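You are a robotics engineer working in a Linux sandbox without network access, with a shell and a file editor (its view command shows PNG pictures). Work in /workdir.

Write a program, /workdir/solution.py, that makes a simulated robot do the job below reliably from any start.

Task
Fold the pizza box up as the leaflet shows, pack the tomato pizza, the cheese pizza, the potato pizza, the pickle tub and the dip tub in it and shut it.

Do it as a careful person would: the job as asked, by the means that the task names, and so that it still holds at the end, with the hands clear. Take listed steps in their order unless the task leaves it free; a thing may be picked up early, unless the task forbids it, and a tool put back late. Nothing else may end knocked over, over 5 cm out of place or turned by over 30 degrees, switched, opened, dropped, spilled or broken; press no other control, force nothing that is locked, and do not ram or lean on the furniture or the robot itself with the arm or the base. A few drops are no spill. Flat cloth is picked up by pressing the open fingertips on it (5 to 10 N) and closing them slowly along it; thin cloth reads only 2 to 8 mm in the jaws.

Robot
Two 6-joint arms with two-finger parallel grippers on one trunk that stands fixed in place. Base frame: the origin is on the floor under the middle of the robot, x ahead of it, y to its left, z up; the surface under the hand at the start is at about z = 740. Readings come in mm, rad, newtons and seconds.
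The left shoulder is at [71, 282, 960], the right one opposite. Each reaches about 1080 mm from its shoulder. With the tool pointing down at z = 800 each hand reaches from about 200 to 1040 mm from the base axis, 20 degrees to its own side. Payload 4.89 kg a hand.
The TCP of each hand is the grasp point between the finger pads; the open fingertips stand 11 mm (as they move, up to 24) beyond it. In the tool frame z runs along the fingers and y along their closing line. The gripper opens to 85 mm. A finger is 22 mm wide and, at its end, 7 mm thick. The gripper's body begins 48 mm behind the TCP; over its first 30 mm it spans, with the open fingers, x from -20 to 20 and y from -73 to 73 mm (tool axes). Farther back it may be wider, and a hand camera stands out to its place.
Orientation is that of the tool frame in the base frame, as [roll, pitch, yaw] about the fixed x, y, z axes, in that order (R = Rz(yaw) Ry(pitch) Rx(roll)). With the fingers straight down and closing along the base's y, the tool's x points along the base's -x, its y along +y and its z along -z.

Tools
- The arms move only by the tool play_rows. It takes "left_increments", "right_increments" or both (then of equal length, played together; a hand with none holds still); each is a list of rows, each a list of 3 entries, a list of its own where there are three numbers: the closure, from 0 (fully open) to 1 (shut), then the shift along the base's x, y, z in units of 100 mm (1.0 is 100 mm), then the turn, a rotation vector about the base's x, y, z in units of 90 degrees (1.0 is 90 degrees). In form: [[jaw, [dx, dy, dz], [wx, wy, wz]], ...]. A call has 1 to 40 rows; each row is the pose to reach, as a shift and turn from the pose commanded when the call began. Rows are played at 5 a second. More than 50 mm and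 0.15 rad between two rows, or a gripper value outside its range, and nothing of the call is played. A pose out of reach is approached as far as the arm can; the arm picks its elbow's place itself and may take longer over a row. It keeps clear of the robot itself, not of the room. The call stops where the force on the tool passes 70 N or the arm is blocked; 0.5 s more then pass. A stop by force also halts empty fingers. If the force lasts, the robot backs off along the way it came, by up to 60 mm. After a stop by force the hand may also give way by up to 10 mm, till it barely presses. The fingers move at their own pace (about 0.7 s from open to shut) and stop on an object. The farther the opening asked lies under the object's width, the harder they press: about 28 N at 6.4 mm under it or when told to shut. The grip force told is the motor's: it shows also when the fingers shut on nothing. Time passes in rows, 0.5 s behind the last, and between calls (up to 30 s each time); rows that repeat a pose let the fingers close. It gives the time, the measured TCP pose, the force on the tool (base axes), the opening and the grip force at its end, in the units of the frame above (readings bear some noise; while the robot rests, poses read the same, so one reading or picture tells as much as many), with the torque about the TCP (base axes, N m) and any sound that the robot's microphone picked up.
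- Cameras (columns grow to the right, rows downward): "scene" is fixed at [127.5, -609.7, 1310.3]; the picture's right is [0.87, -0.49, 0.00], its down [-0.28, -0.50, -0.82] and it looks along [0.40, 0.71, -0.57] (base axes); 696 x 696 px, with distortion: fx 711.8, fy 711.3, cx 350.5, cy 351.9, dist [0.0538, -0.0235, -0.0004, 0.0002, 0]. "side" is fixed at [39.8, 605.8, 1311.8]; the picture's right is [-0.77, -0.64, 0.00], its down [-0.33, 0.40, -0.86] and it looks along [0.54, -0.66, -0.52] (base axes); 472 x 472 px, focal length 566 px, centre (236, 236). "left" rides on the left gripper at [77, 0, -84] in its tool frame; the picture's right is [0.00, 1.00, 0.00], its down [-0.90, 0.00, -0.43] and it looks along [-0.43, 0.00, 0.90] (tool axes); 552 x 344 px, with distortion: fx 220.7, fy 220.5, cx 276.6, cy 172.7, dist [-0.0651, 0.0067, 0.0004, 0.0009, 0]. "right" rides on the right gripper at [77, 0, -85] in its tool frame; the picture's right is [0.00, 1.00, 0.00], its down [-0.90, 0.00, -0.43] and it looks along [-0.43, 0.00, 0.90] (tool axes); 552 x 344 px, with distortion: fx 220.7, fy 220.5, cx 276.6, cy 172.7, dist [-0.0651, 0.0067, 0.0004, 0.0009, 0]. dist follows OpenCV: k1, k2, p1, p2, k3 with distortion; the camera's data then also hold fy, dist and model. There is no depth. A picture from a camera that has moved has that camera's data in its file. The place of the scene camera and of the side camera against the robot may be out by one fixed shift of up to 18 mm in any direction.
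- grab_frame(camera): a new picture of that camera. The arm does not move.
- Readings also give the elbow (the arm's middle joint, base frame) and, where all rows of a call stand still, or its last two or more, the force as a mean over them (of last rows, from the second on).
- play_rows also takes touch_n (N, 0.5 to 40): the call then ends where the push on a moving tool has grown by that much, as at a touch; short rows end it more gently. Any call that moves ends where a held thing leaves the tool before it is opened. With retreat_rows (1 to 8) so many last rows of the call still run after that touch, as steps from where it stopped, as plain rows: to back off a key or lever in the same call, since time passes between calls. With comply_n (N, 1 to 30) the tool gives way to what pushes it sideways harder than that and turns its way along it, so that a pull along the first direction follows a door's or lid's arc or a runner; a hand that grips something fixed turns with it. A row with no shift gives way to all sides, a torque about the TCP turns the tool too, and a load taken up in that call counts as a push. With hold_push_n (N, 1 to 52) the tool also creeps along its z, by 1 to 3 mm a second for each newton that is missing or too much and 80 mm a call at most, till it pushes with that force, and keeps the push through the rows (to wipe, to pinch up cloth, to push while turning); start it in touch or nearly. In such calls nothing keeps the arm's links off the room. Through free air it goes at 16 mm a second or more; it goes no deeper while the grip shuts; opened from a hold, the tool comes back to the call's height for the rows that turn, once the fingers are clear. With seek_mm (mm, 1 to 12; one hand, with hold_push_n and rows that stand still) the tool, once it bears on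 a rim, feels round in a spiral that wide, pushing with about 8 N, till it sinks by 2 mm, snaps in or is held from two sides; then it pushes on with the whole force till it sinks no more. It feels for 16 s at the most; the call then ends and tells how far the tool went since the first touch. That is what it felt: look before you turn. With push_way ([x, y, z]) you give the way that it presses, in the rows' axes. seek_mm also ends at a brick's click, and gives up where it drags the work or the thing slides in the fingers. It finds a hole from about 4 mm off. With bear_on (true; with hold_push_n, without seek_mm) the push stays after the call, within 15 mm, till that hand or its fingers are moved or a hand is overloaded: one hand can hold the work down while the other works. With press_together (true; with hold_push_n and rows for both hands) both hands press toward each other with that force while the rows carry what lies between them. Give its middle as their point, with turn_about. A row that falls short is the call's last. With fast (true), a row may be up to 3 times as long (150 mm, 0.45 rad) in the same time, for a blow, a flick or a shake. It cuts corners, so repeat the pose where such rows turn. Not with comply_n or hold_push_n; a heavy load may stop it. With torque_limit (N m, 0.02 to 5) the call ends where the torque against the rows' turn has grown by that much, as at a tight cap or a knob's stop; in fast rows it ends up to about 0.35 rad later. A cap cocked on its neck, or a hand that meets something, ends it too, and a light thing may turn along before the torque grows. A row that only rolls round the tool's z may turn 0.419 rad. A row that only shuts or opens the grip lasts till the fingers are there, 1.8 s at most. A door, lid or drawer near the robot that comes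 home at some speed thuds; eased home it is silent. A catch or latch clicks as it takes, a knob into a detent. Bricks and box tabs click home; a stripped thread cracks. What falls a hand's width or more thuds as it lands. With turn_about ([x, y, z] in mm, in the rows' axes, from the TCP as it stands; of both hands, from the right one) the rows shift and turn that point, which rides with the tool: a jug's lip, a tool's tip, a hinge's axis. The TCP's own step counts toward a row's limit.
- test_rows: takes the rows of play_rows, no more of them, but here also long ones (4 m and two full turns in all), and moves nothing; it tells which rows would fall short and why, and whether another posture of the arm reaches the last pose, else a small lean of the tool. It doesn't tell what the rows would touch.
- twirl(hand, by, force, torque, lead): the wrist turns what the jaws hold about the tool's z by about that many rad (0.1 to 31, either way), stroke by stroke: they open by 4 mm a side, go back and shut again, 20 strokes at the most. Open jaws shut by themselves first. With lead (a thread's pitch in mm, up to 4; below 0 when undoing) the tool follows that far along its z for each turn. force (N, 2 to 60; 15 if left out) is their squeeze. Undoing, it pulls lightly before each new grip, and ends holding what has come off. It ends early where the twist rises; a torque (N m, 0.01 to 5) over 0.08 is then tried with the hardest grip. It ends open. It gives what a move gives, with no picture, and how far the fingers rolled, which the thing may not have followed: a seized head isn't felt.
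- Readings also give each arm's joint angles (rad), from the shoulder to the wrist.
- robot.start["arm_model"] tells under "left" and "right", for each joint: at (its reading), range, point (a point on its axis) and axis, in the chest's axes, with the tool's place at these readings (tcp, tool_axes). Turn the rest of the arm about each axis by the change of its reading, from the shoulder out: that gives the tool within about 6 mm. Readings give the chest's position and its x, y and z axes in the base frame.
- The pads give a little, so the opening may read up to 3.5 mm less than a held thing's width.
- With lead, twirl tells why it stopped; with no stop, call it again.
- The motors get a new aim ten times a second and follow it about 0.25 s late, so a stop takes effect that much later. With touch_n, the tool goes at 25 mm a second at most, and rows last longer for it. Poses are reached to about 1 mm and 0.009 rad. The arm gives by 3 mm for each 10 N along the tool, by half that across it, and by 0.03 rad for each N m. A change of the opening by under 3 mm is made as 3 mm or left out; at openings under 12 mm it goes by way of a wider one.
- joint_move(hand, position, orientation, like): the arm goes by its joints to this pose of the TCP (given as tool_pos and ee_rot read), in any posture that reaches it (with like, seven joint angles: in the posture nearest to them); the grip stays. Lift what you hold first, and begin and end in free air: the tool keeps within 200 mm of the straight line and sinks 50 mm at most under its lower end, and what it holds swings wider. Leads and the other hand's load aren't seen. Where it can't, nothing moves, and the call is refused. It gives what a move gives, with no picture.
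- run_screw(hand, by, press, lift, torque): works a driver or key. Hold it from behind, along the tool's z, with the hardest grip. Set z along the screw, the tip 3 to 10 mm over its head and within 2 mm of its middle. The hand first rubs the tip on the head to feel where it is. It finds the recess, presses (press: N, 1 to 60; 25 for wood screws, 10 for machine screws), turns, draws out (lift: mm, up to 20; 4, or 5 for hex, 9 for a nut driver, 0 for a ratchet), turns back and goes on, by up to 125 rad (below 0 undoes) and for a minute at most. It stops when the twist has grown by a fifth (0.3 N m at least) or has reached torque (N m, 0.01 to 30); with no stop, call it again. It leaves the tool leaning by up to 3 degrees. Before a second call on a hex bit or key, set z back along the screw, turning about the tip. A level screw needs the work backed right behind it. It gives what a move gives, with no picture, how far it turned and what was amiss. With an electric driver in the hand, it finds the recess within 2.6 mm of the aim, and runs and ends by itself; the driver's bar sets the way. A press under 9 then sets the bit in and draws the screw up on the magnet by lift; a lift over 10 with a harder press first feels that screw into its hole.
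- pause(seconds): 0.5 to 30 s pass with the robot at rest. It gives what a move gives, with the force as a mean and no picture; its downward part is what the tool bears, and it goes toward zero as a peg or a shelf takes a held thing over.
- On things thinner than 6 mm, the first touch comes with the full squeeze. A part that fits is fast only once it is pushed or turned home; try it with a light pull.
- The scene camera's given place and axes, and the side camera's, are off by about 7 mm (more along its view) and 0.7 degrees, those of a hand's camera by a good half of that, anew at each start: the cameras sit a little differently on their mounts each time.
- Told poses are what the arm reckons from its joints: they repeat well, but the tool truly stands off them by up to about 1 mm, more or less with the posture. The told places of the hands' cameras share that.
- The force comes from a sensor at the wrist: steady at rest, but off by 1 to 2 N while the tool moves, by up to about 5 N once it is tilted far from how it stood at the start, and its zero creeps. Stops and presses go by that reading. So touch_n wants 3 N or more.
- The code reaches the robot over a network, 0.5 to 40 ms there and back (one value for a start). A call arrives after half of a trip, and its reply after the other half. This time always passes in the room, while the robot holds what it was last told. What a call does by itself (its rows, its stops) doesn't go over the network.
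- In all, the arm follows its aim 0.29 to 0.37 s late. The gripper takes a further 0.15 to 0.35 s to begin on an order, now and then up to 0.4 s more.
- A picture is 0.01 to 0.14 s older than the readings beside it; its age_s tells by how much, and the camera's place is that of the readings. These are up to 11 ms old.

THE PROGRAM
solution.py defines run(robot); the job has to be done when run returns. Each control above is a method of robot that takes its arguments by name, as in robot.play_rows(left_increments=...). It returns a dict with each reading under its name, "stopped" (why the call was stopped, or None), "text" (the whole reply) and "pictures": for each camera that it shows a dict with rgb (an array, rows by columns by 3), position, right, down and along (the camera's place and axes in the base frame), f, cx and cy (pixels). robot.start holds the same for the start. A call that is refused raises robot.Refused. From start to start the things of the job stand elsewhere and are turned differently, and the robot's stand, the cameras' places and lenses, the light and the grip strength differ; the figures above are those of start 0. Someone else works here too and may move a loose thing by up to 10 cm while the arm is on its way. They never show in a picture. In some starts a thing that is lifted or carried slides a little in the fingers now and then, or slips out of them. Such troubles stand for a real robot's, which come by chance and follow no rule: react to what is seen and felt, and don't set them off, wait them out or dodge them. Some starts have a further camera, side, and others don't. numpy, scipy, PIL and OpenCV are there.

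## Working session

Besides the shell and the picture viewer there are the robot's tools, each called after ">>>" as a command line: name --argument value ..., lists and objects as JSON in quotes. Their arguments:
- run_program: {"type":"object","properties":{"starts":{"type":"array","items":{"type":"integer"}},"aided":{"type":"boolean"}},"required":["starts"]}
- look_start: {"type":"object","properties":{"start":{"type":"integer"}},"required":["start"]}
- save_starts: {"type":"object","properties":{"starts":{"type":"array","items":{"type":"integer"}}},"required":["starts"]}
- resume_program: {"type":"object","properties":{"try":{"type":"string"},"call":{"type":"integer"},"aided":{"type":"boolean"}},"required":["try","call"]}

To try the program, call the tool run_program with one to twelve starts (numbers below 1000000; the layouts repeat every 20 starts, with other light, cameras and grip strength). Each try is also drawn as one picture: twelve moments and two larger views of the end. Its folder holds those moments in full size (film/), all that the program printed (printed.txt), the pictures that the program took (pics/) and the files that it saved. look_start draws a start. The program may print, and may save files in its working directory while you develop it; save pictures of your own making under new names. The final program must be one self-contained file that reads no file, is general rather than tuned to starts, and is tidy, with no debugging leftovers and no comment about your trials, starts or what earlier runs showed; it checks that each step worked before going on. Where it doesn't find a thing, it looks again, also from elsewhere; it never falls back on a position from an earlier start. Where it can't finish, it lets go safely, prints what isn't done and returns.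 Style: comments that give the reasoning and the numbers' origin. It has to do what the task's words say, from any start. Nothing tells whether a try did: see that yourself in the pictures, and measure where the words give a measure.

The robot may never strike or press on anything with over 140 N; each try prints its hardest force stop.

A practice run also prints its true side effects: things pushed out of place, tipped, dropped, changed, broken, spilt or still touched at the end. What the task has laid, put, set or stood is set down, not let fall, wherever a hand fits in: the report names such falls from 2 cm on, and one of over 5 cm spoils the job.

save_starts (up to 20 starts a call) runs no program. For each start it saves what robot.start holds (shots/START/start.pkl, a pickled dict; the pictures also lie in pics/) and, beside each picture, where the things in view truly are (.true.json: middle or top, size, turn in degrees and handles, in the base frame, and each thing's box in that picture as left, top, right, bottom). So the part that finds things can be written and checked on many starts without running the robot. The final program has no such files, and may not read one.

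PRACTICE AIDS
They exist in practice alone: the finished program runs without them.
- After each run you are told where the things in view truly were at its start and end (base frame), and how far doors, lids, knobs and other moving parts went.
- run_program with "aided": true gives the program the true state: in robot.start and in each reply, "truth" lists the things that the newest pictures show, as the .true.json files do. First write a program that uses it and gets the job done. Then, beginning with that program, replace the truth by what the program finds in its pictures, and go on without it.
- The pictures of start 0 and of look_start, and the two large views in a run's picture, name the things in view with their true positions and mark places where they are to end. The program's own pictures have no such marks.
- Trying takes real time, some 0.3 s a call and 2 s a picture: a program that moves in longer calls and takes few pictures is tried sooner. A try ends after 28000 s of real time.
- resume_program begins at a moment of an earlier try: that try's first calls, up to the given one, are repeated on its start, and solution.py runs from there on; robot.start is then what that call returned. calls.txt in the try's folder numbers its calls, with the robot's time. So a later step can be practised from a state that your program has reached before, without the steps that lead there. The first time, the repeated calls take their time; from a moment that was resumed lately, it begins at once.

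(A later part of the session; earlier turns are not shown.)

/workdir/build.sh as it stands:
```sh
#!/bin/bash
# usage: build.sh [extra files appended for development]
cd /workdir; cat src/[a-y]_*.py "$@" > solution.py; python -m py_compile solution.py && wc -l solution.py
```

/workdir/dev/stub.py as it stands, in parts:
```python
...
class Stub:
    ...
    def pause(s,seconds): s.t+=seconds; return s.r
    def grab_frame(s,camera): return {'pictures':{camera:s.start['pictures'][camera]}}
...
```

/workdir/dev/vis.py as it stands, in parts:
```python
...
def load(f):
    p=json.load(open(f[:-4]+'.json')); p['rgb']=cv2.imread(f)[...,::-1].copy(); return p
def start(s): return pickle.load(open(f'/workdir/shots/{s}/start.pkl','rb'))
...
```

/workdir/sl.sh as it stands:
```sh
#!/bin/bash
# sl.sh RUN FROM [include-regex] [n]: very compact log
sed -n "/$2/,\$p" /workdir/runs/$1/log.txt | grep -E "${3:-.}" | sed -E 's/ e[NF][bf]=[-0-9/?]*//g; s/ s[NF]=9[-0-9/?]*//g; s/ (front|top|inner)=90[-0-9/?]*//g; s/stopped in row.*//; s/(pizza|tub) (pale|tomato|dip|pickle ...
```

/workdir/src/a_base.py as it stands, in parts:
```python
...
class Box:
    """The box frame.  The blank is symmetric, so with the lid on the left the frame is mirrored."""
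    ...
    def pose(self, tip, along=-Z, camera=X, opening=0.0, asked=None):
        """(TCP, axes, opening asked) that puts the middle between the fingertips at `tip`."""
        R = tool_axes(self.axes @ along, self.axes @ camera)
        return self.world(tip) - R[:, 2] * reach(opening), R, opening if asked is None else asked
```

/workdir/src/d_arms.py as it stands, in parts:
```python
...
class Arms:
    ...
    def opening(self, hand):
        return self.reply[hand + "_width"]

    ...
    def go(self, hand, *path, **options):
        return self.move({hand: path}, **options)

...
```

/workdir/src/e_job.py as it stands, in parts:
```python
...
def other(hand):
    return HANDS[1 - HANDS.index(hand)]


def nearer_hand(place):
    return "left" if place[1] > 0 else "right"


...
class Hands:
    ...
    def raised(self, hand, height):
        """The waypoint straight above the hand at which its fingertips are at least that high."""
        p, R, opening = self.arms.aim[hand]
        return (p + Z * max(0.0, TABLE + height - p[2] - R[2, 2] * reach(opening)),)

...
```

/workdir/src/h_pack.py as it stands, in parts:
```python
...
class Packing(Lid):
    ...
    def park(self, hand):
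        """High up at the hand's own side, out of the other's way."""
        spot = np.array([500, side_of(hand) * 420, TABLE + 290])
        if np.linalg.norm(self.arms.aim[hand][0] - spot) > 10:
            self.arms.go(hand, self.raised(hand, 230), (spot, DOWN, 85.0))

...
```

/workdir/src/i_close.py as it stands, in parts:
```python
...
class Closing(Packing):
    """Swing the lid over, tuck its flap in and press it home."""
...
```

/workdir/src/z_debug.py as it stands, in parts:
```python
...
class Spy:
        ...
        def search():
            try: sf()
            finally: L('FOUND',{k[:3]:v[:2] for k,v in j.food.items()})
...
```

View /workdir/runs/087_start121/film.png

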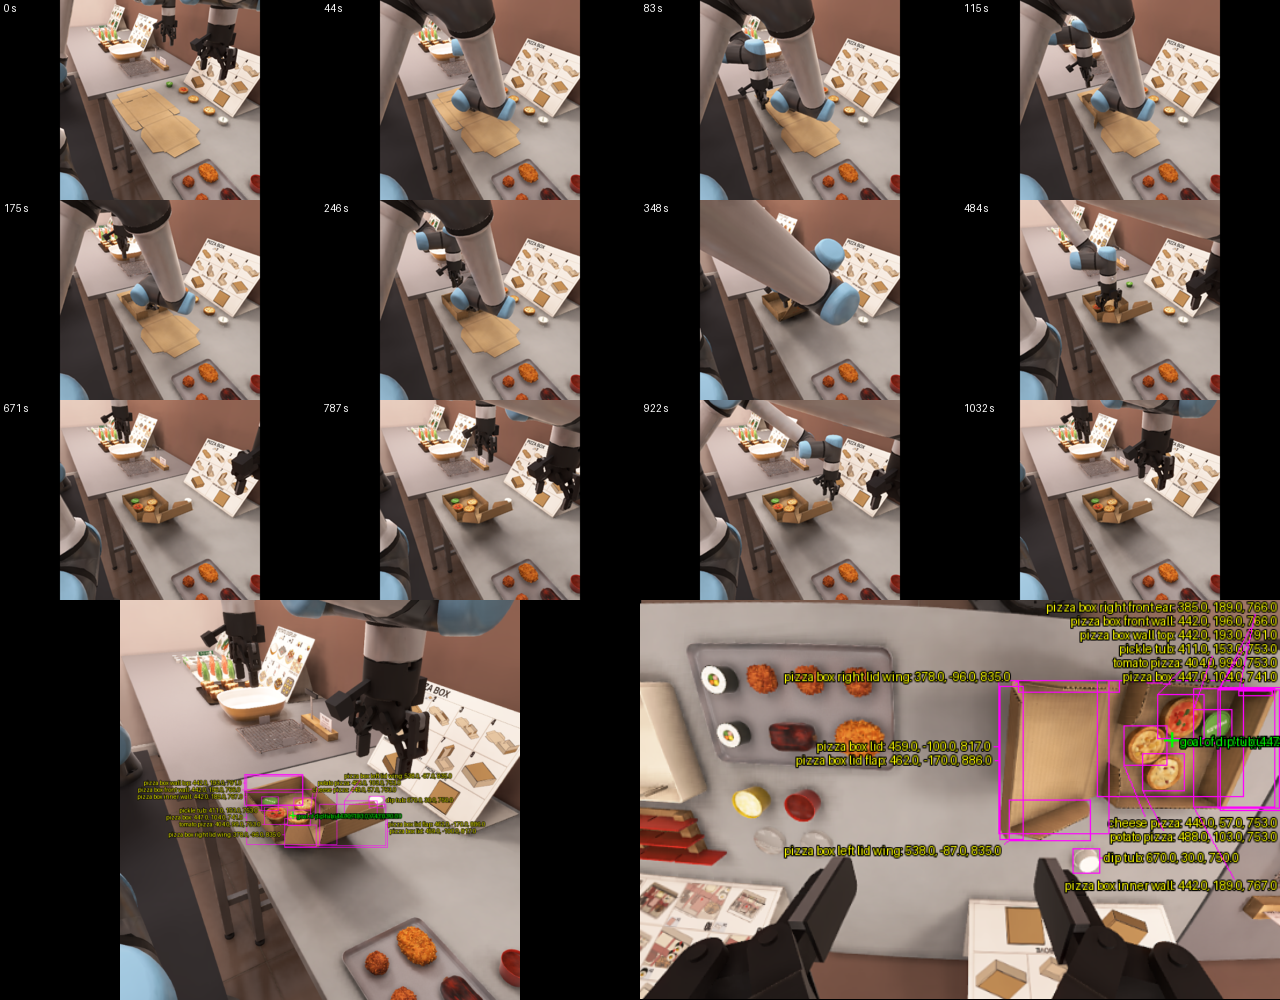

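```bash
cd /workdir && sed -n 345,400p runs/087_start121/calls.txt | awk '{printf "%s:%s:%s ", $1,$2,$4}'; echo; ls runs/087_start121/pics/*.png | sed 's/.*\///' | tr '\n' ' ' | cut -c500-1500; cat src/c_food.py
```

```text
345:640.4:play_rows 346:640.4:grab_frame 347:642.0:play_rows 348:642.1:grab_frame 349:647.9:play_rows 350:648.0:grab_frame 351:650.5:play_rows 352:652.0:play_rows 353:653.1:play_rows 354:655.2:play_rows 355:656.3:play_rows 356:658.8:pause 357:659.9:play_rows 358:660.9:pause 359:661.9:pause 360:662.9:pause 361:664.2:play_rows 362:665.3:play_rows 363:667.6:play_rows 364:670.1:play_rows 365:671.2:play_rows 366:672.3:play_rows 367:674.0:play_rows 368:676.1:play_rows 369:677.8:play_rows 370:677.9:grab_frame 371:680.5:play_rows 372:680.5:grab_frame 373:682.4:grab_frame 374:687.3:play_rows 375:687.3:grab_frame 376:689.7:grab_frame 377:694.7:play_rows 378:694.7:grab_frame 379:696.9:grab_frame 380:701.9:play_rows 381:702.0:grab_frame 382:703.8:grab_frame 383:708.9:play_rows 384:708.9:grab_frame 385:710.9:grab_frame 386:715.1:play_rows 387:718.4:play_rows 388:718.4:grab_frame 389:719.9:play_rows 390:719.9:grab_frame 391:723.2:play_rows 392:723.3:grab_frame 393:726.6:play_rows 394:726.6:grab_frame 395:728.1:play_rows 396:728.1:grab_frame 397:734.1:play_rows 398:734.1:grab_frame 399:736.6:play_rows 400:738.1:play_rows 
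g 244_right.png 248_left.png 250_left.png 251_right.png 256_left.png 258_left.png 267_left.png 272_left.png 275_left.png 277_left.png 286_left.png 291_left.png 295_right.png 297_right.png 300_right.png 303_right.png 305_right.png 315_right.png 319_right.png 323_left.png 325_left.png 335_left.png 339_left.png 343_right.png 345_right.png 363_left.png 365_left.png 366_right.png 368_left.png 369_right.png 372_left.png 373_right.png 375_left.png 376_right.png 378_left.png 379_right.png 382_left.png 384_left.png 386_left.png 389_left.png 391_left.png 393_left.png 395_left.png 416_left.png 418_left.png 419_right.png 421_left.png 422_right.png 424_left.png 425_right.png 427_left.png 428_right.png 431_left.png 432_right.png 435_left.png 437_left.png 439_left.png 441_left.png 443_left.png 445_left.png 464_left.png 466_left.png 467_right.png 469_left.png 470_right.png 472_left.png 473_right.png 476_left.png 477_right.png 479_left.png 480_right.png 483_left.png 485_left.png 487_left.png 489_left.pn

# ------------------------------------------------------------------ seeing the food

# All five are round.  kind: the rim's radius and height, the mix of log red, green and blue that is
# high on it (crust is golden, the pickle lid green, the dip lid white), and its least step there.
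KINDS = {
    "pizza": (28.5, 17.5, (0.3, 0.7, -1), 0.15),
    "pickle tub": (22.0, 21.0, (-1, 2, -1), 0.4),
    "dip tub": (22.0, 21.0, (0, 0, 1), 0.05),
}
FOOT = {"pizza": 25.0, "pickle tub": 18.0, "dip tub": 18.0}  # the radius it stands on
RAYS = np.array([(cosd(a), sind(a), 0) for a in range(0, 360, 10)])


class Disc:
    """The round top of a thing of this kind, fitted near `centre` and named by its colours."""

    def __init__(self, view, kind, centre):
        self.view, self.kind, self.name, self.pallor = view, kind, None, 0.0
        # White on light grey is faint, so the dark ring printed on the dip's lid is tried first.
        for printed in (True, False) if kind == "dip tub" else (False,):
            self.centre = np.array(centre, float)
            if all(self.fit_circle(span, printed) > need for span, need in ((9, 0.35), (6, 0.45), (4, 0.6))):
                self.name = self.judge(printed)
                break

    def rings(self, radii):
        """Log colours on circles round the centre, as rays by radii, and which rays are in sight."""
        pixels = self.view.project(self.centre + RAYS[:, None] * np.reshape(radii, (-1, 1)))
        rgb = self.view.colour(pixels)
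        return np.log(rgb + 6), np.all(rgb.max(-1) > 0.7 * self.view.black, 1)

    def fit_circle(self, span, printed):
        """Move the centre to fit the rim, or the printed ring; returns the share of rays that agree."""
        radius, _, mix, least = KINDS[self.kind]
        radius -= 2.6 * printed
        radii = radius + np.arange(-span - 3, span + 3.1, 0.5)
        colours, use = self.rings(radii)
        level = np.float32(colours @ mix)
        filled = cv2.morphologyEx(level, cv2.MORPH_CLOSE, np.ones((1, 9)))  # without thin dark lines
        if printed:
            strength = (filled - level)[:, 6:-6]
        else:
            filled = np.lib.stride_tricks.sliding_window_view(filled, 5, axis=1).mean(-1)
            strength = filled[:, :-8] - filled[:, 8:]
            # Toward the camera the thing's side is seen, and the top's rim is no outline.
            use &= RAYS @ unit((self.view.camera()[0] - self.centre) * [1, 1, 0]) < 0.55
        if use.sum() < 12:
            return 0.0
        found, strength = radii[6:-6][strength[use].argmax(1)], strength[use].max(1)

        def misses(v):
            return found - radius - v[2] - RAYS[use, :2] @ v[:2]

        v = least_squares(lambda v: np.r_[misses(v), v[2]], np.zeros(3), loss="cauchy", f_scale=span / 4).x
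        self.centre[:2] += v[:2]
        agree = (np.abs(misses(v)) < (1.1 if printed else 1.8)) & (strength > least)
        return np.mean(agree) if abs(v[2]) < 0.6 * span else 0.0

    def judge(self, printed):
        """The thing's name, or None: other food and the leaflet's drawings are roundish too."""
        radius = KINDS[self.kind][0]
        middle, rim = (np.median(self.rings(radius * np.array(shares))[0], (0, 1))
                       for shares in (np.linspace(0.1, 0.64, 10), (0.86, 0.92)))
        red, yellow = -np.diff(middle)
        crust_red, crust_yellow = -np.diff(rim)
        if self.kind == "pickle tub":
            return self.kind if red < -0.15 and yellow > 0.3 else None
        if self.kind == "dip tub":
            around = self.rings(radius + np.array([6, 10, 14]))[0][..., 2]
            stands_out = printed or middle[2] > np.percentile(around, 85) + 0.05
            return self.kind if stands_out and abs(yellow - self.view.cast) < 0.15 else None
        # Against the crust, tomato is 0.3 to 0.5 redder; the other two are 0.1 to 0.25 less red.
        # Cheese is about as yellow as the crust, potato 0.2 paler.
        if crust_yellow - self.view.cast < 0.3 or -0.05 < red - crust_red < 0.18:
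            return None
        self.pallor = crust_yellow - yellow
        return "tomato pizza" if red > crust_red else "pale pizza"


def find_food(view, kind, around, span, floor=TABLE):
    """The things of this kind that stand on `floor` within `span` of `around`, in x and in y."""
    radius, height, mix, least = KINDS[kind]
    cell = 2.0
    steps = np.arange(-span - 50, span + 50.1, cell)
    grid = np.stack(np.meshgrid(around[0] + steps, around[1] + steps, [floor + height], indexing="ij"), -1)[:, :, 0]
    rgb = view.colour(view.project(grid))
    in_sight = np.float32(rgb.max(-1) > 0.8 * view.black)
    level = np.float32(np.log(rgb + 6) @ mix) * in_sight
    u, v = np.meshgrid(*[np.arange(-24, 25) * cell] * 2)
    offset, sector = np.hypot(u, v), np.degrees(np.arctan2(u, v)) % 360 // 60
    ring = (offset > radius + 4) & (offset < radius + 14)
    means = []
    for mask in [offset < radius - 2] + [ring & (sector == k) for k in range(6)]:
        total, share = (cv2.filter2D(image, -1, np.float32(mask / mask.sum())) for image in (level, in_sight))
        means.append(np.where(share > 0.5, total / np.maximum(share, 0.5), -np.inf))
    # A disc stands out from five sixths of its surroundings; an edge or a corner does not.
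    rest = np.sort(means[1:], 0)
    score = np.where(np.isfinite(rest[-3]), means[0] - np.maximum(rest[-2], -9), 0).astype(np.float32)
    peaks = np.argwhere((score == cv2.dilate(score, np.ones((21, 21)))) & (score > 0.6 * least))
    peaks = sorted(map(tuple, peaks), key=lambda peak: -score[peak])[:120]
    # In the hand's shadow the contrast may give no peak, so the expected place is tried as well.
    discs = [Disc(view, kind, seed) for seed in [(*around[:2], floor + height), *(grid[peak] for peak in peaks)]]
    return [disc for disc in discs if disc.name and np.abs(disc.centre[:2] - around[:2]).max() < span]


def find_fallen(views, kind, around, floor_at, others):
    """Score (1 at best), tilt, heading and middle of a thing that fell near `around`, however it lies.

    Its outline is that of two rims, and the lower of them touches the floor.  The pose that counts
    is the one with the most of the thing's colour just inside that outline and the least outside.
    """
    radius, _, mix, least = KINDS[kind]
    rims = np.r_[RAYS[::3] * FOOT[kind] - 10 * Z, RAYS[::3] * radius + 10 * Z]
    ways = RAYS[::3, :2]
    levels = []
    for view in views:
        rgb = cv2.GaussianBlur(view.rgb, (0, 0), 1.0)
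        level = np.log(rgb + 6) @ mix
        if kind == "dip tub":  # a pizza is bright in blue too, but it is tan
            level[tan_level(rgb) > view.cast + 0.15] = 0
        levels.append(np.float32(np.where(rgb.max(-1) > 0.7 * view.black, level, np.nan)))

    def best_place(tilt, heading, centre, span, probe):
        shape = rims @ (turn(Z, heading) @ turn(Y, tilt)).T
        steps = np.arange(-span, span + 1e-6, 1.5 * probe)
        places = np.stack(np.meshgrid(centre[0] + steps, centre[1] + steps, [0.0]), -1).reshape(-1, 3)
        places[:, 2] = TABLE + floor_at(places) - shape[:, 2].min()
        score = -9.0 * sum(np.linalg.norm(places[:, :2] - place[:2], axis=1) < 30 for place in others)
        for view, level in zip(views, levels):
            pixels = view.project(places[:, None] + shape)
            outline = np.take_along_axis(pixels, np.argmax(pixels @ ways.T, 1)[..., None], 1)
            inside, outside = (cv2.remap(level, np.float32(outline + side * probe * ways), None,
                                         cv2.INTER_LINEAR, borderValue=np.nan) for side in (-1, 1))
            score = score + np.nansum(np.clip((inside - outside) / (2 * least), -1, 1), 1) / len(ways) / len(views)
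        return score.max(), tilt, heading, places[score.argmax()]

    poses = [best_place(tilt, heading, around, 130, 4)
             for tilt in (0, 50, 78, 130, 180) for heading in range(0, 360, 30 if tilt % 180 else 360)]
    for keep, spread, probe in ((12, 12, 2.5), (6, 6, 1.8), (2, 3, 1.2)):
        poses = [max((best_place(tilt + spread * a, heading + spread * b, place, 3 * probe, probe)
                      for a in (-1, 0, 1) for b in (-1, 0, 1)), key=lambda pose: pose[0])
                 for _, tilt, heading, place in sorted(poses, key=lambda pose: -pose[0])[:keep]]
    return max(poses, key=lambda pose: pose[0])
```

```bash
cd /workdir && python - <<'E'
import cv2,numpy as np,json
R='runs/087_start121/pics/'
names=['345_right','384_left','386_left','389_left','391_left','393_left','395_left','435_left','437_left']
ims=[]
for n in names:
    im=cv2.imread(R+n+'.png'); j=json.load(open(R+n+'.json'))
    cv2.putText(im,n,(5,15),0,0.5,(0,255,255),1); ims.append(cv2.resize(im,(460,287)))
    print(n,np.round(j['position']))
cv2.imwrite('/tmp/a.png',np.vstack([np.hstack(ims[i:i+3]) for i in (0,3,6)]))
E
```

```text
345_right [ 639. -182.  889.]
384_left [ 489.  -51. 1045.]
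386_left [ 599.  -45. 1044.]
389_left [ 464.   24. 1045.]
391_left [ 590.  108. 1046.]
393_left [ 479.  102. 1045.]
395_left [591.  35. 907.]
435_left [ 489.  -51. 1046.]
437_left [ 600.  -44. 1046.]
```

View /tmp/a.png

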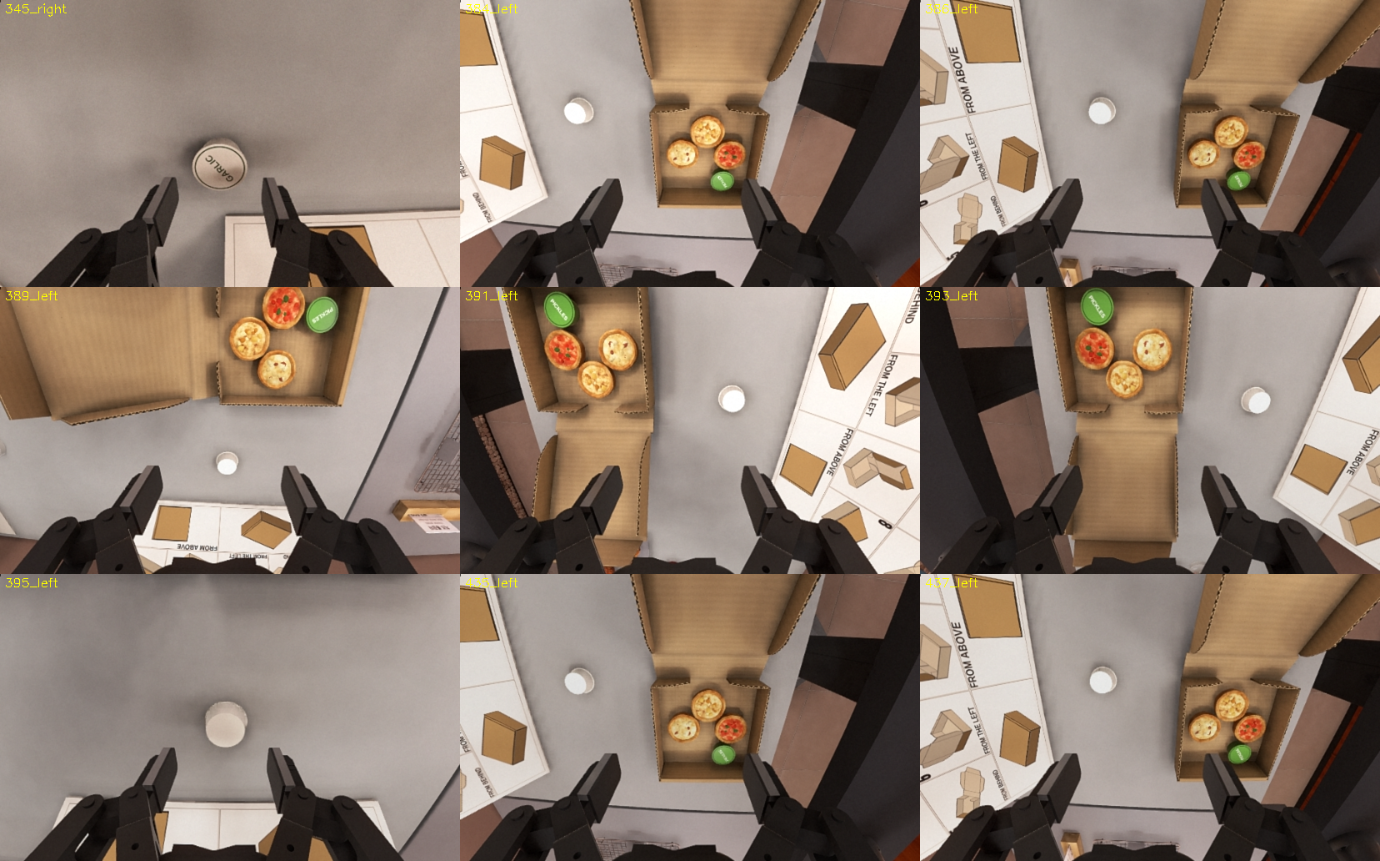

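```bash
cd /workdir && grep -hE " grip " runs/084_start10[4-7]/log.txt | sed -E 's/F\[[^]]*\]//' | awk '{print $NF=="lost" ? $(NF-1)" lost" : $NF}' | tr '\n' ' '; echo; echo; grep -hE "grip|tip_onto|FALL|SPOT" runs/077_*/log.txt | head -0; awk '{printf "%s:%.1f:%s ", $1,$2-p,substr($4,1,2); p=$2}' runs/087_start124/calls.txt | cut -d' ' -f215-325; ls runs/087_start124/pics/*.png | sed 's/.*\///;s/.png//' | tr '\n' ' ' | cut -c330-1500
```

```text
w72.5/0.1 w71.9/0.1 w50.8/4.2 w50.5/2.2 w71.3/0.1 w71.3/0.1 w50.8/3.3 w50.5/2.2 w71.9/0.0 w71.9/0.1 w51.3/3.3 w50.8/2.8 w58.0/0.1 w58.0/0.0 w43.5/17.7 w43.5/17.8 w58.0/0.0 w58.0/0.1 w43.5/16.6 w43.5/15.9 w72.5/0.0 w72.5/0.0 w50.8/3.5 w50.8/2.3 w71.9/0.1 w71.9/0.0 w50.5/3.5 w50.5/3.1 w71.9/0.1 w71.9/0.0 w50.5/3.2 w50.5/2.3 w57.7/0.1 w57.7/0.0 w43.1/17.2 w43.1/17.2 w58.0/0.1 w58.0/0.0 w43.7/16.4 w43.7/16.3 w72.0/0.1 w72.0/0.1 w50.4/3.3 w50.4/2.5 w72.4/0.0 w72.4/0.1 w50.8/3.1 w50.8/2.3 w71.2/0.1 w71.2/0.1 w50.4/3.3 w50.4/2.1 w56.8/0.0 w56.8/0.1 w43.6/18.4 w43.6/18.4 w57.2/0.1 w57.2/0.1 w43.6/17.9 w43.6/18.4 w72.4/0.1 w72.4/0.1 w49.7/5.4 w48.6/3.5 w72.4/0.0 w72.4/0.1 one w50.8/1.8 w72.4/0.0 w72.4/0.0 w48.6/4.4 w48.6/3.6 w58.4/0.0 w58.4/0.1 w43.8/18.0 w43.8/17.1 w58.4/0.0 w58.4/0.1 w43.0/16.7 w43.0/17.4 

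215:2.7:pl 216:2.3:pl 217:0.0:gr 218:1.2:pl 219:0.0:gr 220:1.0:pl 221:2.1:pl 222:1.5:pl 223:2.5:pa 224:1.1:pl 225:1.1:pl 226:1.3:pl 227:2.1:pl 228:0.0:gr 229:3.3:pl 230:1.3:pl 231:1.7:pl 232:0.0:gr 233:3.0:pl 234:3.2:pl 235:1.3:pl 236:0.0:gr 237:1.2:pl 238:0.0:gr 239:1.0:pl 240:2.1:pl 241:1.5:pl 242:2.5:pa 243:1.1:pl 244:1.1:pl 245:1.0:pa 246:3.3:pl 247:3.1:pl 248:0.0:gr 249:3.5:pl 250:1.3:pl 251:1.7:pl 252:0.0:gr 253:3.8:pl 254:2.7:pl 255:1.2:pl 256:0.1:gr 257:1.2:pl 258:0.0:gr 259:0.9:pl 260:2.1:pl 261:2.8:pl 262:2.6:pa 263:1.1:pl 264:1.0:pa 265:1.0:pa 266:1.0:pa 267:1.1:pl 268:1.0:pa 269:1.0:pa 270:1.0:pa 271:1.5:pl 272:1.0:pa 273:1.0:pa 274:1.5:pl 275:1.0:pa 276:0.0:gr 277:3.4:pl 278:1.0:pa 279:1.3:pl 280:1.7:pl 281:0.0:gr 282:3.1:pl 283:1.3:pl 284:0.0:gr 285:1.2:pl 286:0.0:gr 287:0.9:pl 288:2.1:pl 289:1.5:pl 290:2.5:pa 291:1.1:pl 292:1.1:pl 293:1.7:pl 294:3.1:pl 295:0.0:gr 296:3.3:pl 297:1.1:pl 298:1.7:pl 299:0.0:gr 300:3.7:pl 301:3.7:pl 302:2.2:pl 303:0.0:gr 304:1.3:pl 305:0.0:gr 306:1.1:pl 307:2.1:pl 308:1.5:pl 309:2.5:pa 310:1.1:pl 311:1.1:pl 312:2.7:pl 313:3.1:pl 314:0.0:gr 315:3.3:pl 316:1.3:pl 317:1.7:pl 318:0.0:gr 319:3.5:pl 320:2.8:pl 321:0.1:gr 322:2.1:pl 323:2.1:pl 324:1.9:pl 325:3.4:pl
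ight 230_left 235_right 243_right 247_left 249_left 250_right 255_left 257_left 266_left 271_left 275_right 277_right 288_right 292_right 296_left 298_left 317_left 322_left 325_left 328_left 337_left 341_left 346_right 348_right 357_right 361_right 364_left 387_left 388_right 
```

```bash
cd /workdir && ./sl.sh 084_start104 "STEP pack" "." 75; ls runs | grep -E "^07[5-9]"
```

```text
207 408 STEP pack
208 410 release l [2 -87 76] F[-0 0 -0] w32.5/0 
209 412 look l [-10 -39 250] F[-0 0 -0] w85.3/0 
210 412 SEE [571 72 182] n=182 0.99 back=31/? lid=5/? flap=54/? wN=95/? wF=96/?
211 414 search_food l [-103 -124 279] F[-0 0 -0] w85.3/0 r [-88 236 278] F[-0 -0 0] w85.3/0 
213 414 FOUND {'tom': array([772.6, 33]), 'che': array([790.3, -255]), 'pot': array([771.5, 155]), 'pic': array([727.1, 254]), 'dip': array([765.4, -1
214 420 park r [92 489 279] F[-0 -0 1] w85.3/0 
215 423 approach l [-199 45 230] F[-0 -0 -0] w72.5/0 
216 424 approach l [-199 46 110] F[-0 -0 0] w72.5/0 
217 424 SPOT tomato [773 32] true None box None {}
218 425 approach l [-200 46 44] F[-0 -0 0] w71.9/0 
219 425 SPOT tomato [772 32] true None box None {}
220 426 grip l [-199 46 37] F[-0 -0 0] w72.5/0 
221 428 grip l [-200 46 9] F[-1 -0 -0] w71.9/0 
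222 429 grip l [-200 46 5] F[-0 -0 1] w50.8/4 
224 433 grip l [-199 46 15] F[0 -0 -1] w50.5/2 
225 434 move_load l [-199 46 70] F[-0 -0 -0] w50.5/2 
226 435 move_load l [-145 -1 71] F[-0 -0 -0] w50.5/2 
227 438 move_load l [41 3 70] F[-0 -0 -0] w50.5/2 
229 441 move_load l [42 2 6] F[0 -0 1] w50.5/2 
230 443 set_down l [42 2 9] F[-0 -0 -0] w65.2/0 
231 444 set_down l [42 2 110] F[-0 -0 -0] w65.2/0 
232 444 SPOT tomato [529 68] true None box None {}
233 447 park l [57 -350 278] F[-0 0 -0] w83.2/0 
234 450 approach r [-204 336 228] F[-0 -0 1] w71.3/0 
235 451 approach r [-204 336 109] F[0 -0 1] w71.3/0 
236 451 SPOT cheese [790 -256] true None box None {}
237 452 approach r [-204 337 43] F[-0 -0 2] w71.3/0 
238 452 SPOT cheese [790 -256] true None box None {}
239 453 grip r [-204 337 35] F[0 -0 1] w71.3/0 
240 455 grip r [-204 337 8] F[-0 -0 1] w71.3/0 
241 457 grip r [-204 336 4] F[-0 -0 3] w50.8/3 
243 460 grip r [-204 337 14] F[0 -0 0] w50.5/2 
244 461 move_load r [-204 337 69] F[-0 -0 0] w50.5/1 
245 464 move_load r [-144 0 69] F[-1 -1 0] w50.5/2 
246 467 move_load r [-0 47 70] F[-0 -0 0] w50.5/2 
248 471 move_load r [-0 47 6] F[0 -0 3] w50.5/2 
249 472 set_down r [-0 47 9] F[-0 0 2] w65.2/0 
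250 473 set_down r [0 47 109] F[-0 -0 1] w65.2/0 
251 473 SPOT cheese [575 26] true None box None {}
252 477 park r [92 489 278] F[-0 -0 1] w83.2/0 
253 480 approach l [-203 -75 229] F[-0 -0 -0] w71.9/0 
254 481 approach l [-203 -75 109] F[-0 -0 0] w71.9/0 
255 481 SPOT potato [771 156] true None box None {}
256 482 approach l [-203 -75 45] F[-0 -0 0] w71.9/0 
257 482 SPOT potato [771 156] true None box None {}
258 483 grip l [-204 -75 35] F[-0 -0 0] w71.9/0 
259 485 grip l [-204 -75 8] F[-0 -0 1] w71.9/0 
260 486 grip l [-204 -75 4] F[-0 -0 3] w51.3/3 
262 490 grip l [-204 -76 16] F[-0 -1 -0] w50.8/2 
263 491 move_load l [-204 -76 70] F[-0 -0 -1] w50.8/3 
264 493 move_load l [-145 0 70] F[-0 -0 0] w50.8/2 
265 494 move_load l [-43 3 70] F[-0 -0 -0] w50.8/3 
267 497 move_load l [-43 2 7] F[-0 -0 1] w50.8/2 
268 498 set_down l [-43 2 10] F[-0 -0 0] w65.2/0 
269 500 set_down l [-44 3 110] F[-0 -0 -0] w65.2/0 
270 500 SPOT potato [616 71] true None box None {}
271 502 approach l [-163 -175 230] F[-0 -0 0] w58.0/0 
272 504 approach l [-163 -175 110] F[-0 0 -0] w58.0/0 
273 504 SPOT pickle [727 254] true None box None {}
274 505 approach l [-164 -175 45] F[-0 0 1] w58.0/0 
275 505 SPOT pickle [728 254] true None box None {}
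276 506 grip l [-164 -175 38] F[0 -0 0] w58.0/0 
277 508 grip l [-164 -175 11] F[-0 -0 0] w58.0/0 
278 509 grip l [-164 -175 8] F[-0 -0 0] w43.5/17 
280 513 grip l [-164 -175 20] F[0 -0 -0] w43.5/17 
281 514 move_load l [-164 -175 71] F[-0 -0 -0] w43.5/18 
282 515 move_load l [-146 -51 71] F[-1 -0 -0] w43.5/17 
283 518 move_load l [31 -51 72] F[-1 -0 -0] w43.5/17 
285 522 move_load l [32 -51 11] F[-0 -0 -0] w43.5/17 
286 523 set_down l [32 -51 13] F[-0 -0 0] w51.6/0 
287 524 set_down l [32 -51 109] F[0 -0 -0] w51.6/0 
288 524 SPOT pickle [536 121] true None box None {}
289 528 park l [57 -350 279] F[-0 -0 0] w85.3/0 
290 531 approach r [-184 220 229] F[0 -0 2] w58.0/0 
075_start86
076_start86
077_start86
078_start18
078_start27
078_start31
078_start42
078_start57
078_start65
079_start18
079_start27
079_start31
079_start42
079_start57
```

```bash
cd /workdir && ls dev/*.py | tr '\n' ' '; echo; ls runs | grep -E "^0(64|65|66|69|70)"; for r in runs/070*; do sed -n '1,200p' $r/log.txt | grep -v "^[0-9]* [0-9]*   " | cut -c1-220 | head -40; done
```

```text
dev/ana.py dev/e1.py dev/e2.py dev/e3.py dev/e4.py dev/e5.py dev/e_grip.py dev/e_grip2.py dev/e_grip3.py dev/e_tilt.py dev/ed.py dev/layout.py dev/lib0.py dev/lib1.py dev/r_fresh.py dev/r_items.py dev/r_resume.py dev/r_tray.py dev/steps1.py dev/steps2.py dev/steps3.py dev/steps4.py dev/stub.py dev/stub_patch.py dev/t_cal.py dev/t_cal2.py dev/t_dip.py dev/t_dip2.py dev/t_face.py dev/t_face2.py dev/t_fall.py dev/t_find.py dev/t_grid.py dev/t_hover.py dev/t_in2.py dev/t_inbox.py dev/t_items.py dev/t_items2.py dev/t_lit.py dev/t_mix.py dev/t_name.py dev/t_room.py dev/t_route.py dev/t_two.py dev/vis.py dev/x_drop.py dev/x_drop2.py dev/x_fault.py dev/x_tilt.py dev/x_tmp.py dev/x_tuck.py 
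064_start20
064_start31
064_start33
065_start31
066_start31
066_start33
069_start7
070_start7
series 1.50 44.8/0.0 | -530.40 -1.0/-1.0 | -530.40 -1.0/-1.0 | -530.40 -1.0/-1.0 | -530.40 -1.0/-1.0 | -530.40 -1.0/-1.0 | -530.40 -1.0/-1.0 | -530.40 -1.0/-1.0 | -530.40 -1.0/-1.0 | -530.40 -1.0/-1.0 | -530.40 -1.0/-1.0
series 1.40 50.6/3.0 | -539.60 -1.0/-1.0 | -539.60 -1.0/-1.0 | -539.60 -1.0/-1.0 | -539.60 -1.0/-1.0 | -539.60 -1.0/-1.0 | -539.60 -1.0/-1.0 | -539.60 -1.0/-1.0 | -539.60 -1.0/-1.0 | -539.60 -1.0/-1.0 | -539.60 -1.0/-1.0
M 1.50 44.8/11.9 50.6/1.8 50.6/1.6 50.6/1.5 > 50.6/1.7L
M 1.50 48.3/4.5 48.3/3.9 48.3/3.7 48.3/3.7 > 48.0/3.2
M 1.50 44.8/11.1 49.9/7.2 50.6/1.5 50.6/1.9 > 50.6/1.8
M 1.50 48.6/4.4 48.6/3.5 48.6/3.8 48.6/3.3 > 48.3/2.9
M 1.50 48.6/0.0 45.4/14.1 50.6/2.4 50.6/1.8 > 50.6/1.8
creep 50.6/2.1L | 612 50.6/2.2 z11 t0 | 616 50.6/2.3 z11 t0 | 619 50.6/1.9 z11 t0 | 622 50.6/1.3 z11 t0 | 625 50.6/2.2 z11 t0 > 50.6/1.8
creep 49.9/2.0L | 639 49.9/1.6 z12 t0 | 642 49.9/2.1 z12 t0 | 646 49.9/1.4 z12 t0 | 648 49.9/1.9 z13 t0 | 652 49.9/1.6 z12 t0 > 49.9/1.5
```

```bash
cd /workdir && cat dev/e_grip3.py; for r in 069_start7 066_start31 066_start33 065_start31; do echo "== $r"; grep -vE "^[0-9]+ [0-9]+ " runs/$r/log.txt | cut -c1-170 | head -24; done
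```

```text
import time
def run(robot):
    j=Closing(robot); a=j.arms; h='right'; out=open('log.txt','w',buffering=1)
    c=np.array([760.,-153.]); g=49.3
    def look():
        nonlocal c
        t={t['name']:t for t in robot.grab_frame(camera=h)['truth']}.get('potato pizza'); c=np.array(t['centre'][:2]); return t
    a.aim[h]=(*a.measured(h),72.)
    P=lambda z,w,x=0: Box(*c,180,mirror=False).pose((x,0,z),opening=58,asked=w)
    rd=lambda r=None: '%.1f/%.1f%s'%(a.opening(h),a.reply[h+'_grip_force'],'L' if r else '')
    def rest(line):
        r=a.go(h,P(17,g),step=6); F=[a.reply[h+'_grip_force']]
        for _ in range(2): a.pause(0.5); F.append(a.reply[h+'_grip_force'])
        line+=' > %.1f/%.1f%s'%(a.opening(h),np.mean(F),'L' if r else '')
        if np.mean(F)>0.6: a.go(h,P(5,g),step=6)
        a.go(h,(None,None,72.)); print(line,file=out)
    for k in range(2):
        look(); a.go(h,P(15,72),P(9,72),step=8); t0=a.reply['t']; r=a.go(h,P(5,g)); line='series %.2f %s'%(a.reply['t']-t0,rd(r))
        for _ in range(10):
            time.sleep(0.08); R=robot.grab_frame(camera=h); line+=' | %.2f %.1f/%.1f'%(R.get('t',0)-t0,R.get(h+'_width',-1),R.get(h+'_grip_force',-1))
        rest(line)
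    for k in range(5):
        look(); a.go(h,P(15,72),P(9,72),step=8); t0=a.reply['t']; r=a.go(h,P(5,g)); line='M %.2f %s'%(a.reply['t']-t0,rd(r))
        for _ in range(3): a.pause(0.5); line+=' '+rd()
        rest(line)
    for k in range(2):
        look(); a.go(h,P(15,72),P(5,72),step=8); r=a.go(h,(None,None,g)); a.pause(1); line='creep '+rd(r); a.go(h,P(17,g),step=6); c0=c
        for _ in range(5):
            r=a.go(h,P(22,g,60),P(22,g),P(22,g,60),P(22,g),step=28); t=look(); c=c0; line+=' | %.0f %s z%.0f t%s'%(a.reply['t'],rd(r),t['centre'][2]-(a.tip(h)[2]-5),t['tilt'])
        rest(line)
    j.park(h); h='left'; a.go(h,j.raised(h,230),P(230,72),P(45,72))
    for k in range(5):
        look(); a.go(h,P(15,72),P(5,72),step=8); t0=a.reply['t']; r=a.go(h,(None,None,g)); rest('left %.2f %s'%(a.reply['t']-t0,rd(r)))
== 069_start7
{} | 2.3s 50.9/7.4L > 49.9/1.2L | 2.0s 50.6/2.7L > 49.9/1.6 | 1.4s 48.0/3.8 > 48.3/10.5 | 2.1s 49.9/1.3L > 50.6/1.5 yaw 124.0
{'yaw': 25} | 2.2s 49.9/1.8L > 49.9/1.9 | 1.4s 48.0/3.4 > 48.0/3.4 | 2.2s 51.2/2.4L > 49.9/0.7L | 1.4s 48.0/3.5 > 48.0/2.9 yaw 127.0
{'yaw': -25} | 2.1s 50.6/2.9L > 50.6/2.1 | 2.1s 50.9/1.6L > 50.6/1.5 | 1.5s 50.6/3.2 > 49.9/2.1 | 1.9s 50.6/1.2L > 50.6/1.6 yaw 125.0
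{'z': 9} | 2.0s 51.5/2.9L > 49.6/2.1 | 1.2s 50.6/2.8 > 49.9/1.4 | 2.4s 49.6/6.7L > 49.3/0.1L | 2.1s 50.9/1.7L > 50.6/1.1 yaw 123.0
{'z': 2.5} | 2.0s 49.9/1.9L > 49.9/1.7 | 2.1s 50.6/1.8L > 49.9/1.6 | 2.2s 49.9/1.5L > 49.9/1.4 | 2.1s 49.9/1.6L > 49.9/1.3 yaw 124.0
{'pitch': 6} | 2.2s 49.9/1.8L > 49.9/1.7 | 2.2s 49.9/1.8L > 49.9/1.2 | 1.9s 50.6/4.1L > 49.9/1.6 | 2.0s 50.6/2.2L > 49.9/1.6 yaw 124.0
{'roll': 2.5} | 1.4s 48.0/3.2 > 47.7/2.9 | 2.1s 49.9/0.8L > 49.9/1.4 | 2.2s 49.9/1.9L > 49.9/1.4 | 2.0s 49.9/2.3L > 49.9/1.5 yaw 124.0
{'g': 48.0} | 1.5s 48.6/3.1 > 48.6/2.0 | 1.9s 49.6/4.9L > 48.6/2.3L | 2.0s 48.6/6.5L > 48.3/2.3L | 1.3s 48.6/2.5 > 48.6/1.7 yaw 124.0
{'w0': 64.0} | 2.0s 49.9/1.7L > 49.9/1.2 | 2.0s 49.6/1.4L > 49.6/1.4 | 1.5s 47.7/2.9 > 47.7/2.6 | 1.2s 48.3/3.3 > 48.0/2.4 yaw 124.0
{'dx': 3} | 2.0s 51.5/0.9L > 49.9/0.8 | 1.6s 49.9/2.2 > 49.9/1.6 | 1.7s 50.9/0.1 > 49.9/1.1L | 1.9s 50.9/3.1L > 49.6/1.4L yaw 124.0
{'dy': 2} | 1.4s 49.9/1.9 > 49.6/2.2 | 1.3s 49.9/1.8 > 49.6/1.6 | 2.2s 49.9/1.5L > 49.9/1.1 | 2.1s 49.9/1.7L > 49.9/1.2 yaw 123.0
== 066_start31

 A g 2.1s 50.7/3.4  l 1.0s 50.4/2.6  s 1.0s 50.7/3.0  
 A g 2.1s 50.7/2.9  l 1.0s 50.4/2.8  s 1.1s 50.4/3.6  
 A g 1.8s 50.7/3.2  l 1.1s 50.4/2.4  s 1.0s 50.4/3.2  
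 A g 1.9s 50.7/2.7  l 1.0s 50.4/2.4  s 1.1s 50.4/3.5  
 A g 1.9s 50.7/2.7  l 1.0s 50.4/2.7  s 1.1s 50.4/3.2  
 A g 1.4s 51.2/3.5  l 1.0s 50.7/2.5  s 1.1s 50.7/2.8  
 A g 2.1s 50.4/1.7  l 1.0s 50.7/2.5  s 1.1s 50.7/2.3  
 A g 2.1s 50.7/3.5  l 1.0s 50.4/2.7  s 1.0s 50.4/3.1  
 A g 2.0s 50.4/3.8  l 1.1s 50.4/2.9  s 1.0s 50.4/3.2  
 A g 1.3s 51.2/4.2  l 1.0s 50.7/2.7  s 1.0s 50.7/2.5  
 B g 1.3s 51.2/3.0  l 1.0s 50.4/2.4  s 1.0s 50.4/2.7  
 B g 2.1s 49.9/2.3  l 1.1s 49.9/2.4  s 1.0s 49.9/2.8  
 B g 2.0s 49.9/10.3  l 0.7s 50.7/4.3L  s 0.8s 50.4/1.9  
 B g 1.2s 50.7/4.3  l 1.1s 50.4/2.0  s 1.0s 50.4/2.2  
 B g 1.2s 50.7/3.5  l 1.1s 50.4/2.4  s 1.0s 50.4/2.2  
 B g 1.9s 49.9/3.3  l 1.1s 49.7/2.6  s 1.0s 49.9/2.4  
 B g 2.1s 49.9/3.1  l 1.2s 49.7/2.8  s 1.0s 49.7/2.7  
 B g 2.1s 49.9/3.1  l 1.1s 49.9/2.7  s 1.0s 49.9/2.6  
 B g 1.2s 50.4/3.8  l 1.1s 49.9/2.6  s 1.0s 49.9/2.9  
 B g 1.3s 50.4/3.8  l 1.0s 49.9/2.2  s 1.0s 50.4/2.1  
 C g 2.8s 49.9/3.2  l 1.1s 49.9/3.0  s 1.0s 49.9/3.3  
 C g 2.7s 49.9/3.5  l 1.0s 49.7/2.9  s 1.0s 49.7/3.0  
 C g 2.7s 49.9/3.4  l 1.0s 49.7/2.9  s 1.1s 49.7/2.5  
== 066_start33

 A g 1.3s 51.2/2.9  l 1.0s 50.8/2.6  s 1.0s 50.8/3.3  
 A g 1.2s 51.2/3.4  l 1.1s 50.8/2.8  s 1.0s 50.8/2.7  
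 A g 1.5s 51.2/3.4  l 1.0s 50.8/2.9  s 1.0s 50.8/2.4  
 A g 1.2s 51.2/4.1  l 1.0s 50.8/2.4  s 1.0s 50.8/2.5  
 A g 1.4s 51.2/3.3  l 1.0s 50.8/2.7  s 1.0s 50.8/2.2  
 A g 1.2s 51.2/3.9  l 1.0s 50.8/2.3  s 1.0s 50.8/3.2  
 A g 1.3s 51.2/3.4  l 1.0s 50.8/1.9  s 1.0s 50.8/2.9  
 A g 1.4s 51.2/2.9  l 1.1s 50.8/2.3  s 1.0s 50.8/3.0  
 A g 1.4s 51.2/3.2  l 1.0s 50.8/2.4  s 1.1s 50.8/3.4  
 A g 1.4s 51.2/2.4  l 1.0s 50.8/2.1  s 1.1s 50.8/3.1  
 B g 1.2s 51.2/3.6  l 1.0s 50.8/2.5  s 1.1s 50.8/2.8  
 B g 1.2s 51.2/3.4  l 1.0s 50.8/2.2  s 1.1s 50.8/2.5  
 B g 1.2s 51.2/3.1  l 1.0s 50.8/2.4  s 1.0s 50.8/2.1  
 B g 1.2s 51.2/3.1  l 1.0s 50.8/2.3  s 1.0s 50.8/2.4  
 B g 1.2s 50.8/3.1  l 1.0s 50.8/1.8  s 1.0s 50.8/2.7  
 B g 1.8s 50.8/2.6  l 1.0s 50.8/2.5  s 1.0s 50.8/2.2  
 B g 1.3s 51.2/3.5  l 1.0s 50.8/2.4  s 1.0s 50.8/2.7  
 B g 1.3s 51.2/3.6  l 1.0s 50.8/2.8  s 1.0s 50.8/2.1  
 B g 1.2s 51.2/3.2  l 1.1s 50.8/2.1  s 1.0s 50.8/2.6  
 B g 1.2s 51.2/3.6  l 1.0s 50.8/2.3  s 1.1s 50.8/2.8  
 C g 3.6s 50.8/2.3L  l 1.2s 50.0/1.6  s 1.0s 50.0/2.2  
 C g 3.0s 49.5/2.6  l 1.0s 49.5/2.5  s 1.0s 49.5/3.0  
 C g 2.0s 49.5/3.1  l 1.0s 49.2/2.5  s 1.0s 49.2/2.9  
== 065_start31grep: runs/065_start31/log.txt: No such file or directory
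```

```bash
cd /workdir && cat > dev/t_gripstat.py <<'E'
import glob,re,collections
rows=[]
for d in sorted(glob.glob('runs/0[78][0-9]_start*')):
    if d[5:8] not in ('071','072','074','084','086'): continue
    try: L=open(d+'/log.txt').read().split('\n')
    except: continue
    T={int(l.split()[0]):float(l.split()[1]) for l in open(d+'/calls.txt') if l[0].isdigit()}
    name=None; g=[]; out=[]
    for l in L:
        m=re.search(r'SPOT (\w+)',l)
        if m: name=m.group(1)
        m=re.match(r'(\d+) \d+ +grip (\w) .* w([\d.]+)/([\d.]+)(.*)',l)
        if m and name in('tomato','cheese','potato'):
            n=int(m.group(1)); w=float(m.group(3))
            if w<60: g.append('%s/%s%s'%(m.group(3),m.group(4),'L' if 'lost' in m.group(5) else '')+('(%.1f)'%(T[n]-T[n-1]) if not g else ''))
            if len(g)==2: out.append(name[:3]+'-'+m.group(2)+' '+' '.join(g)); g=[]
    print(d[5:].replace('_start',' '),' | '.join(out))
E
python dev/t_gripstat.py
```

```text
071 18 
071 20 
071 31 
071 33 
071 35 
071 42 
071 57 
071 64 
072 80 
072 81 
072 82 
072 83 
072 84 
072 85 
072 86 
072 87 
072 88 
072 89 
072 90 
072 91 
074 100 
074 101 
074 102 
074 103 
074 92 
074 93 
074 94 
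074 95 
074 96 
074 97 
074 98 
074 99 
084 104 tom-l 50.8/4.2(1.2) 50.5/2.2 | che-r 50.8/3.3(1.2) 50.5/2.2 | pot-l 51.3/3.3(1.4) 50.8/2.8
084 105 tom-l 50.8/3.5(1.2) 50.8/2.3 | che-l 50.5/3.5(1.4) 50.5/3.1 | pot-r 50.5/3.2(1.4) 50.5/2.3
084 106 tom-l 50.4/3.3(1.3) 50.4/2.5 | che-r 50.8/3.1(1.3) 50.8/2.3 | pot-r 50.4/3.3(1.4) 50.4/2.1
084 107 tom-l 49.7/5.4(1.3) 48.6/3.5 | che-l 50.8/1.2L(2.5) 50.8/1.8 | pot-r 48.6/4.4(1.5) 48.6/3.6
084 108 tom-l 51.5/3.6(1.3) 51.2/2.7 | che-l 50.6/2.0(2.2) 49.3/2.9 | pot-r 51.2/3.5(1.2) 50.9/2.5
084 109 tom-l 50.9/3.3(1.5) 50.9/3.0 | che-r 51.3/3.4(1.3) 50.9/2.4 | pot-l 49.8/5.7(1.4) 49.0/3.9
084 110 tom-l 50.8/3.1(1.5) 50.8/2.5 | che-l 50.8/3.1(1.5) 50.8/2.3 | pot-r 50.8/2.6(1.3) 50.3/2.5
084 111 tom-l 50.4/3.3(1.4) 50.4/2.9 | che-l 50.4/3.2(1.4) 50.4/2.4 | pot-r 50.4/3.1(1.5) 50.4/3.3
084 112 tom-l 46.7/15.3(1.3) 50.4/1.4L | che-r 50.7/2.9(1.3) 50.7/2.5 | pot-r 51.1/3.4(1.4) 51.1/2.4
084 113 tom-l 50.7/3.6(1.3) 50.7/2.8 | che-r 50.7/2.8(1.3) 50.7/2.7 | pot-r 50.3/3.3(1.3) 50.3/2.4
084 114 tom-l 50.4/2.8(1.5) 50.4/2.9 | che-r 50.4/2.5(1.5) 50.4/2.4 | pot-r 50.4/3.1(1.5) 50.4/2.9
084 115 tom-l 51.6/4.0(1.2) 51.3/2.7 | che-r 51.3/3.2(1.2) 50.7/2.4 | pot-r 50.7/3.6(1.5) 50.7/1.8
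086 0 
086 1 tom-l 51.2/3.8(1.2) 50.8/2.0 | tom-l 51.2/3.1(1.3) 50.8/2.5 | che-l 51.2/3.8(1.5) 50.8/2.6 | pot-r 51.2/3.5(1.3) 50.8/2.5
086 11 
086 13 tom-l 50.8/2.9(1.5) 50.8/2.6 | che-r 50.4/3.0(1.4) 50.4/2.7 | pot-r 50.0/1.3L(2.0) 50.0/1.4
086 15 tom-l 51.1/4.0(1.2) 50.8/2.4 | che-r 50.4/3.4(2.3) 50.4/2.3 | pot-r 51.1/3.2(1.3) 50.8/2.3
086 4 tom-l 50.7/3.2(1.4) 50.7/2.2 | che-r 50.3/2.2(1.5) 50.3/2.2 | pot-l 50.7/3.0(1.3) 50.3/3.0
086 6 tom-l 50.3/2.6(2.0) 49.9/2.2 | che-r 50.7/3.2(1.2) 50.7/2.2 | pot-r 50.7/3.5(1.3) 50.7/2.7
086 7 tom-l 51.2/3.8(1.3) 50.9/2.1 | tom-l 50.9/3.8(1.5) 50.9/3.1 | che-l 50.9/3.3(1.5) 50.9/3.0 | pot-r 48.6/5.9(1.3) 48.3/4.9
```

```bash
cd /workdir && cat > dev/e_grip4.py <<'E'
def run(robot):
    j=Closing(robot); a=j.arms; out=open('log.txt','w',buffering=1)
    def truth(h,n):
        for cam in (h,'scene'):
            t={t['name']:t for t in robot.grab_frame(camera=cam)['truth']}.get(n)
            if t: return np.array(t['centre'][:2])
    T={t['name']:t for t in robot.start['truth']}
    for n in ('potato pizza','cheese pizza'):
        c=np.array(T[n]['centre'][:2]); h=nearer_hand(c); j.park(other(h))
        P=lambda z,w: Box(*c,180,mirror=False).pose((0,0,z),opening=58,asked=w)
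        rd=lambda r=None: '%.1f/%.1f%s'%(a.opening(h),a.reply[h+'_grip_force'],'L' if r else '')
        a.go(h,j.raised(h,230),P(230,72),P(45,72))
        for g in (52.5,51.5,50.5,49.3):
            c=truth(h,n); line='%s %s %.1f:'%(n[:3],h[0],g)
            for k in range(6):
                a.go(h,P(12,72),P(5,72),step=8); t0=a.reply['t']; r=a.go(h,(None,None,g)); line+=' | %.1fs %s'%(a.reply['t']-t0,rd(r))
                a.pause(1); r=a.go(h,P(17,g),step=6); F=[a.reply[h+'_grip_force']]
                for _ in range(2): a.pause(0.5); F.append(a.reply[h+'_grip_force'])
                line+=' > %.1f/%.1f%s'%(a.opening(h),np.mean(F),'L' if r else '')
                if k==5:
                    t={t['name']:t for t in robot.grab_frame(camera=h)['truth']}.get(n); line+=' z%.0f'%(t['centre'][2]-750)
                a.go(h,P(5.5,g),step=6); a.go(h,(None,None,72.))
            print(line,file=out)
        a.go(h,P(230,72))
E
./build.sh dev/e_grip4.py
```

```text
1883 solution.py
```

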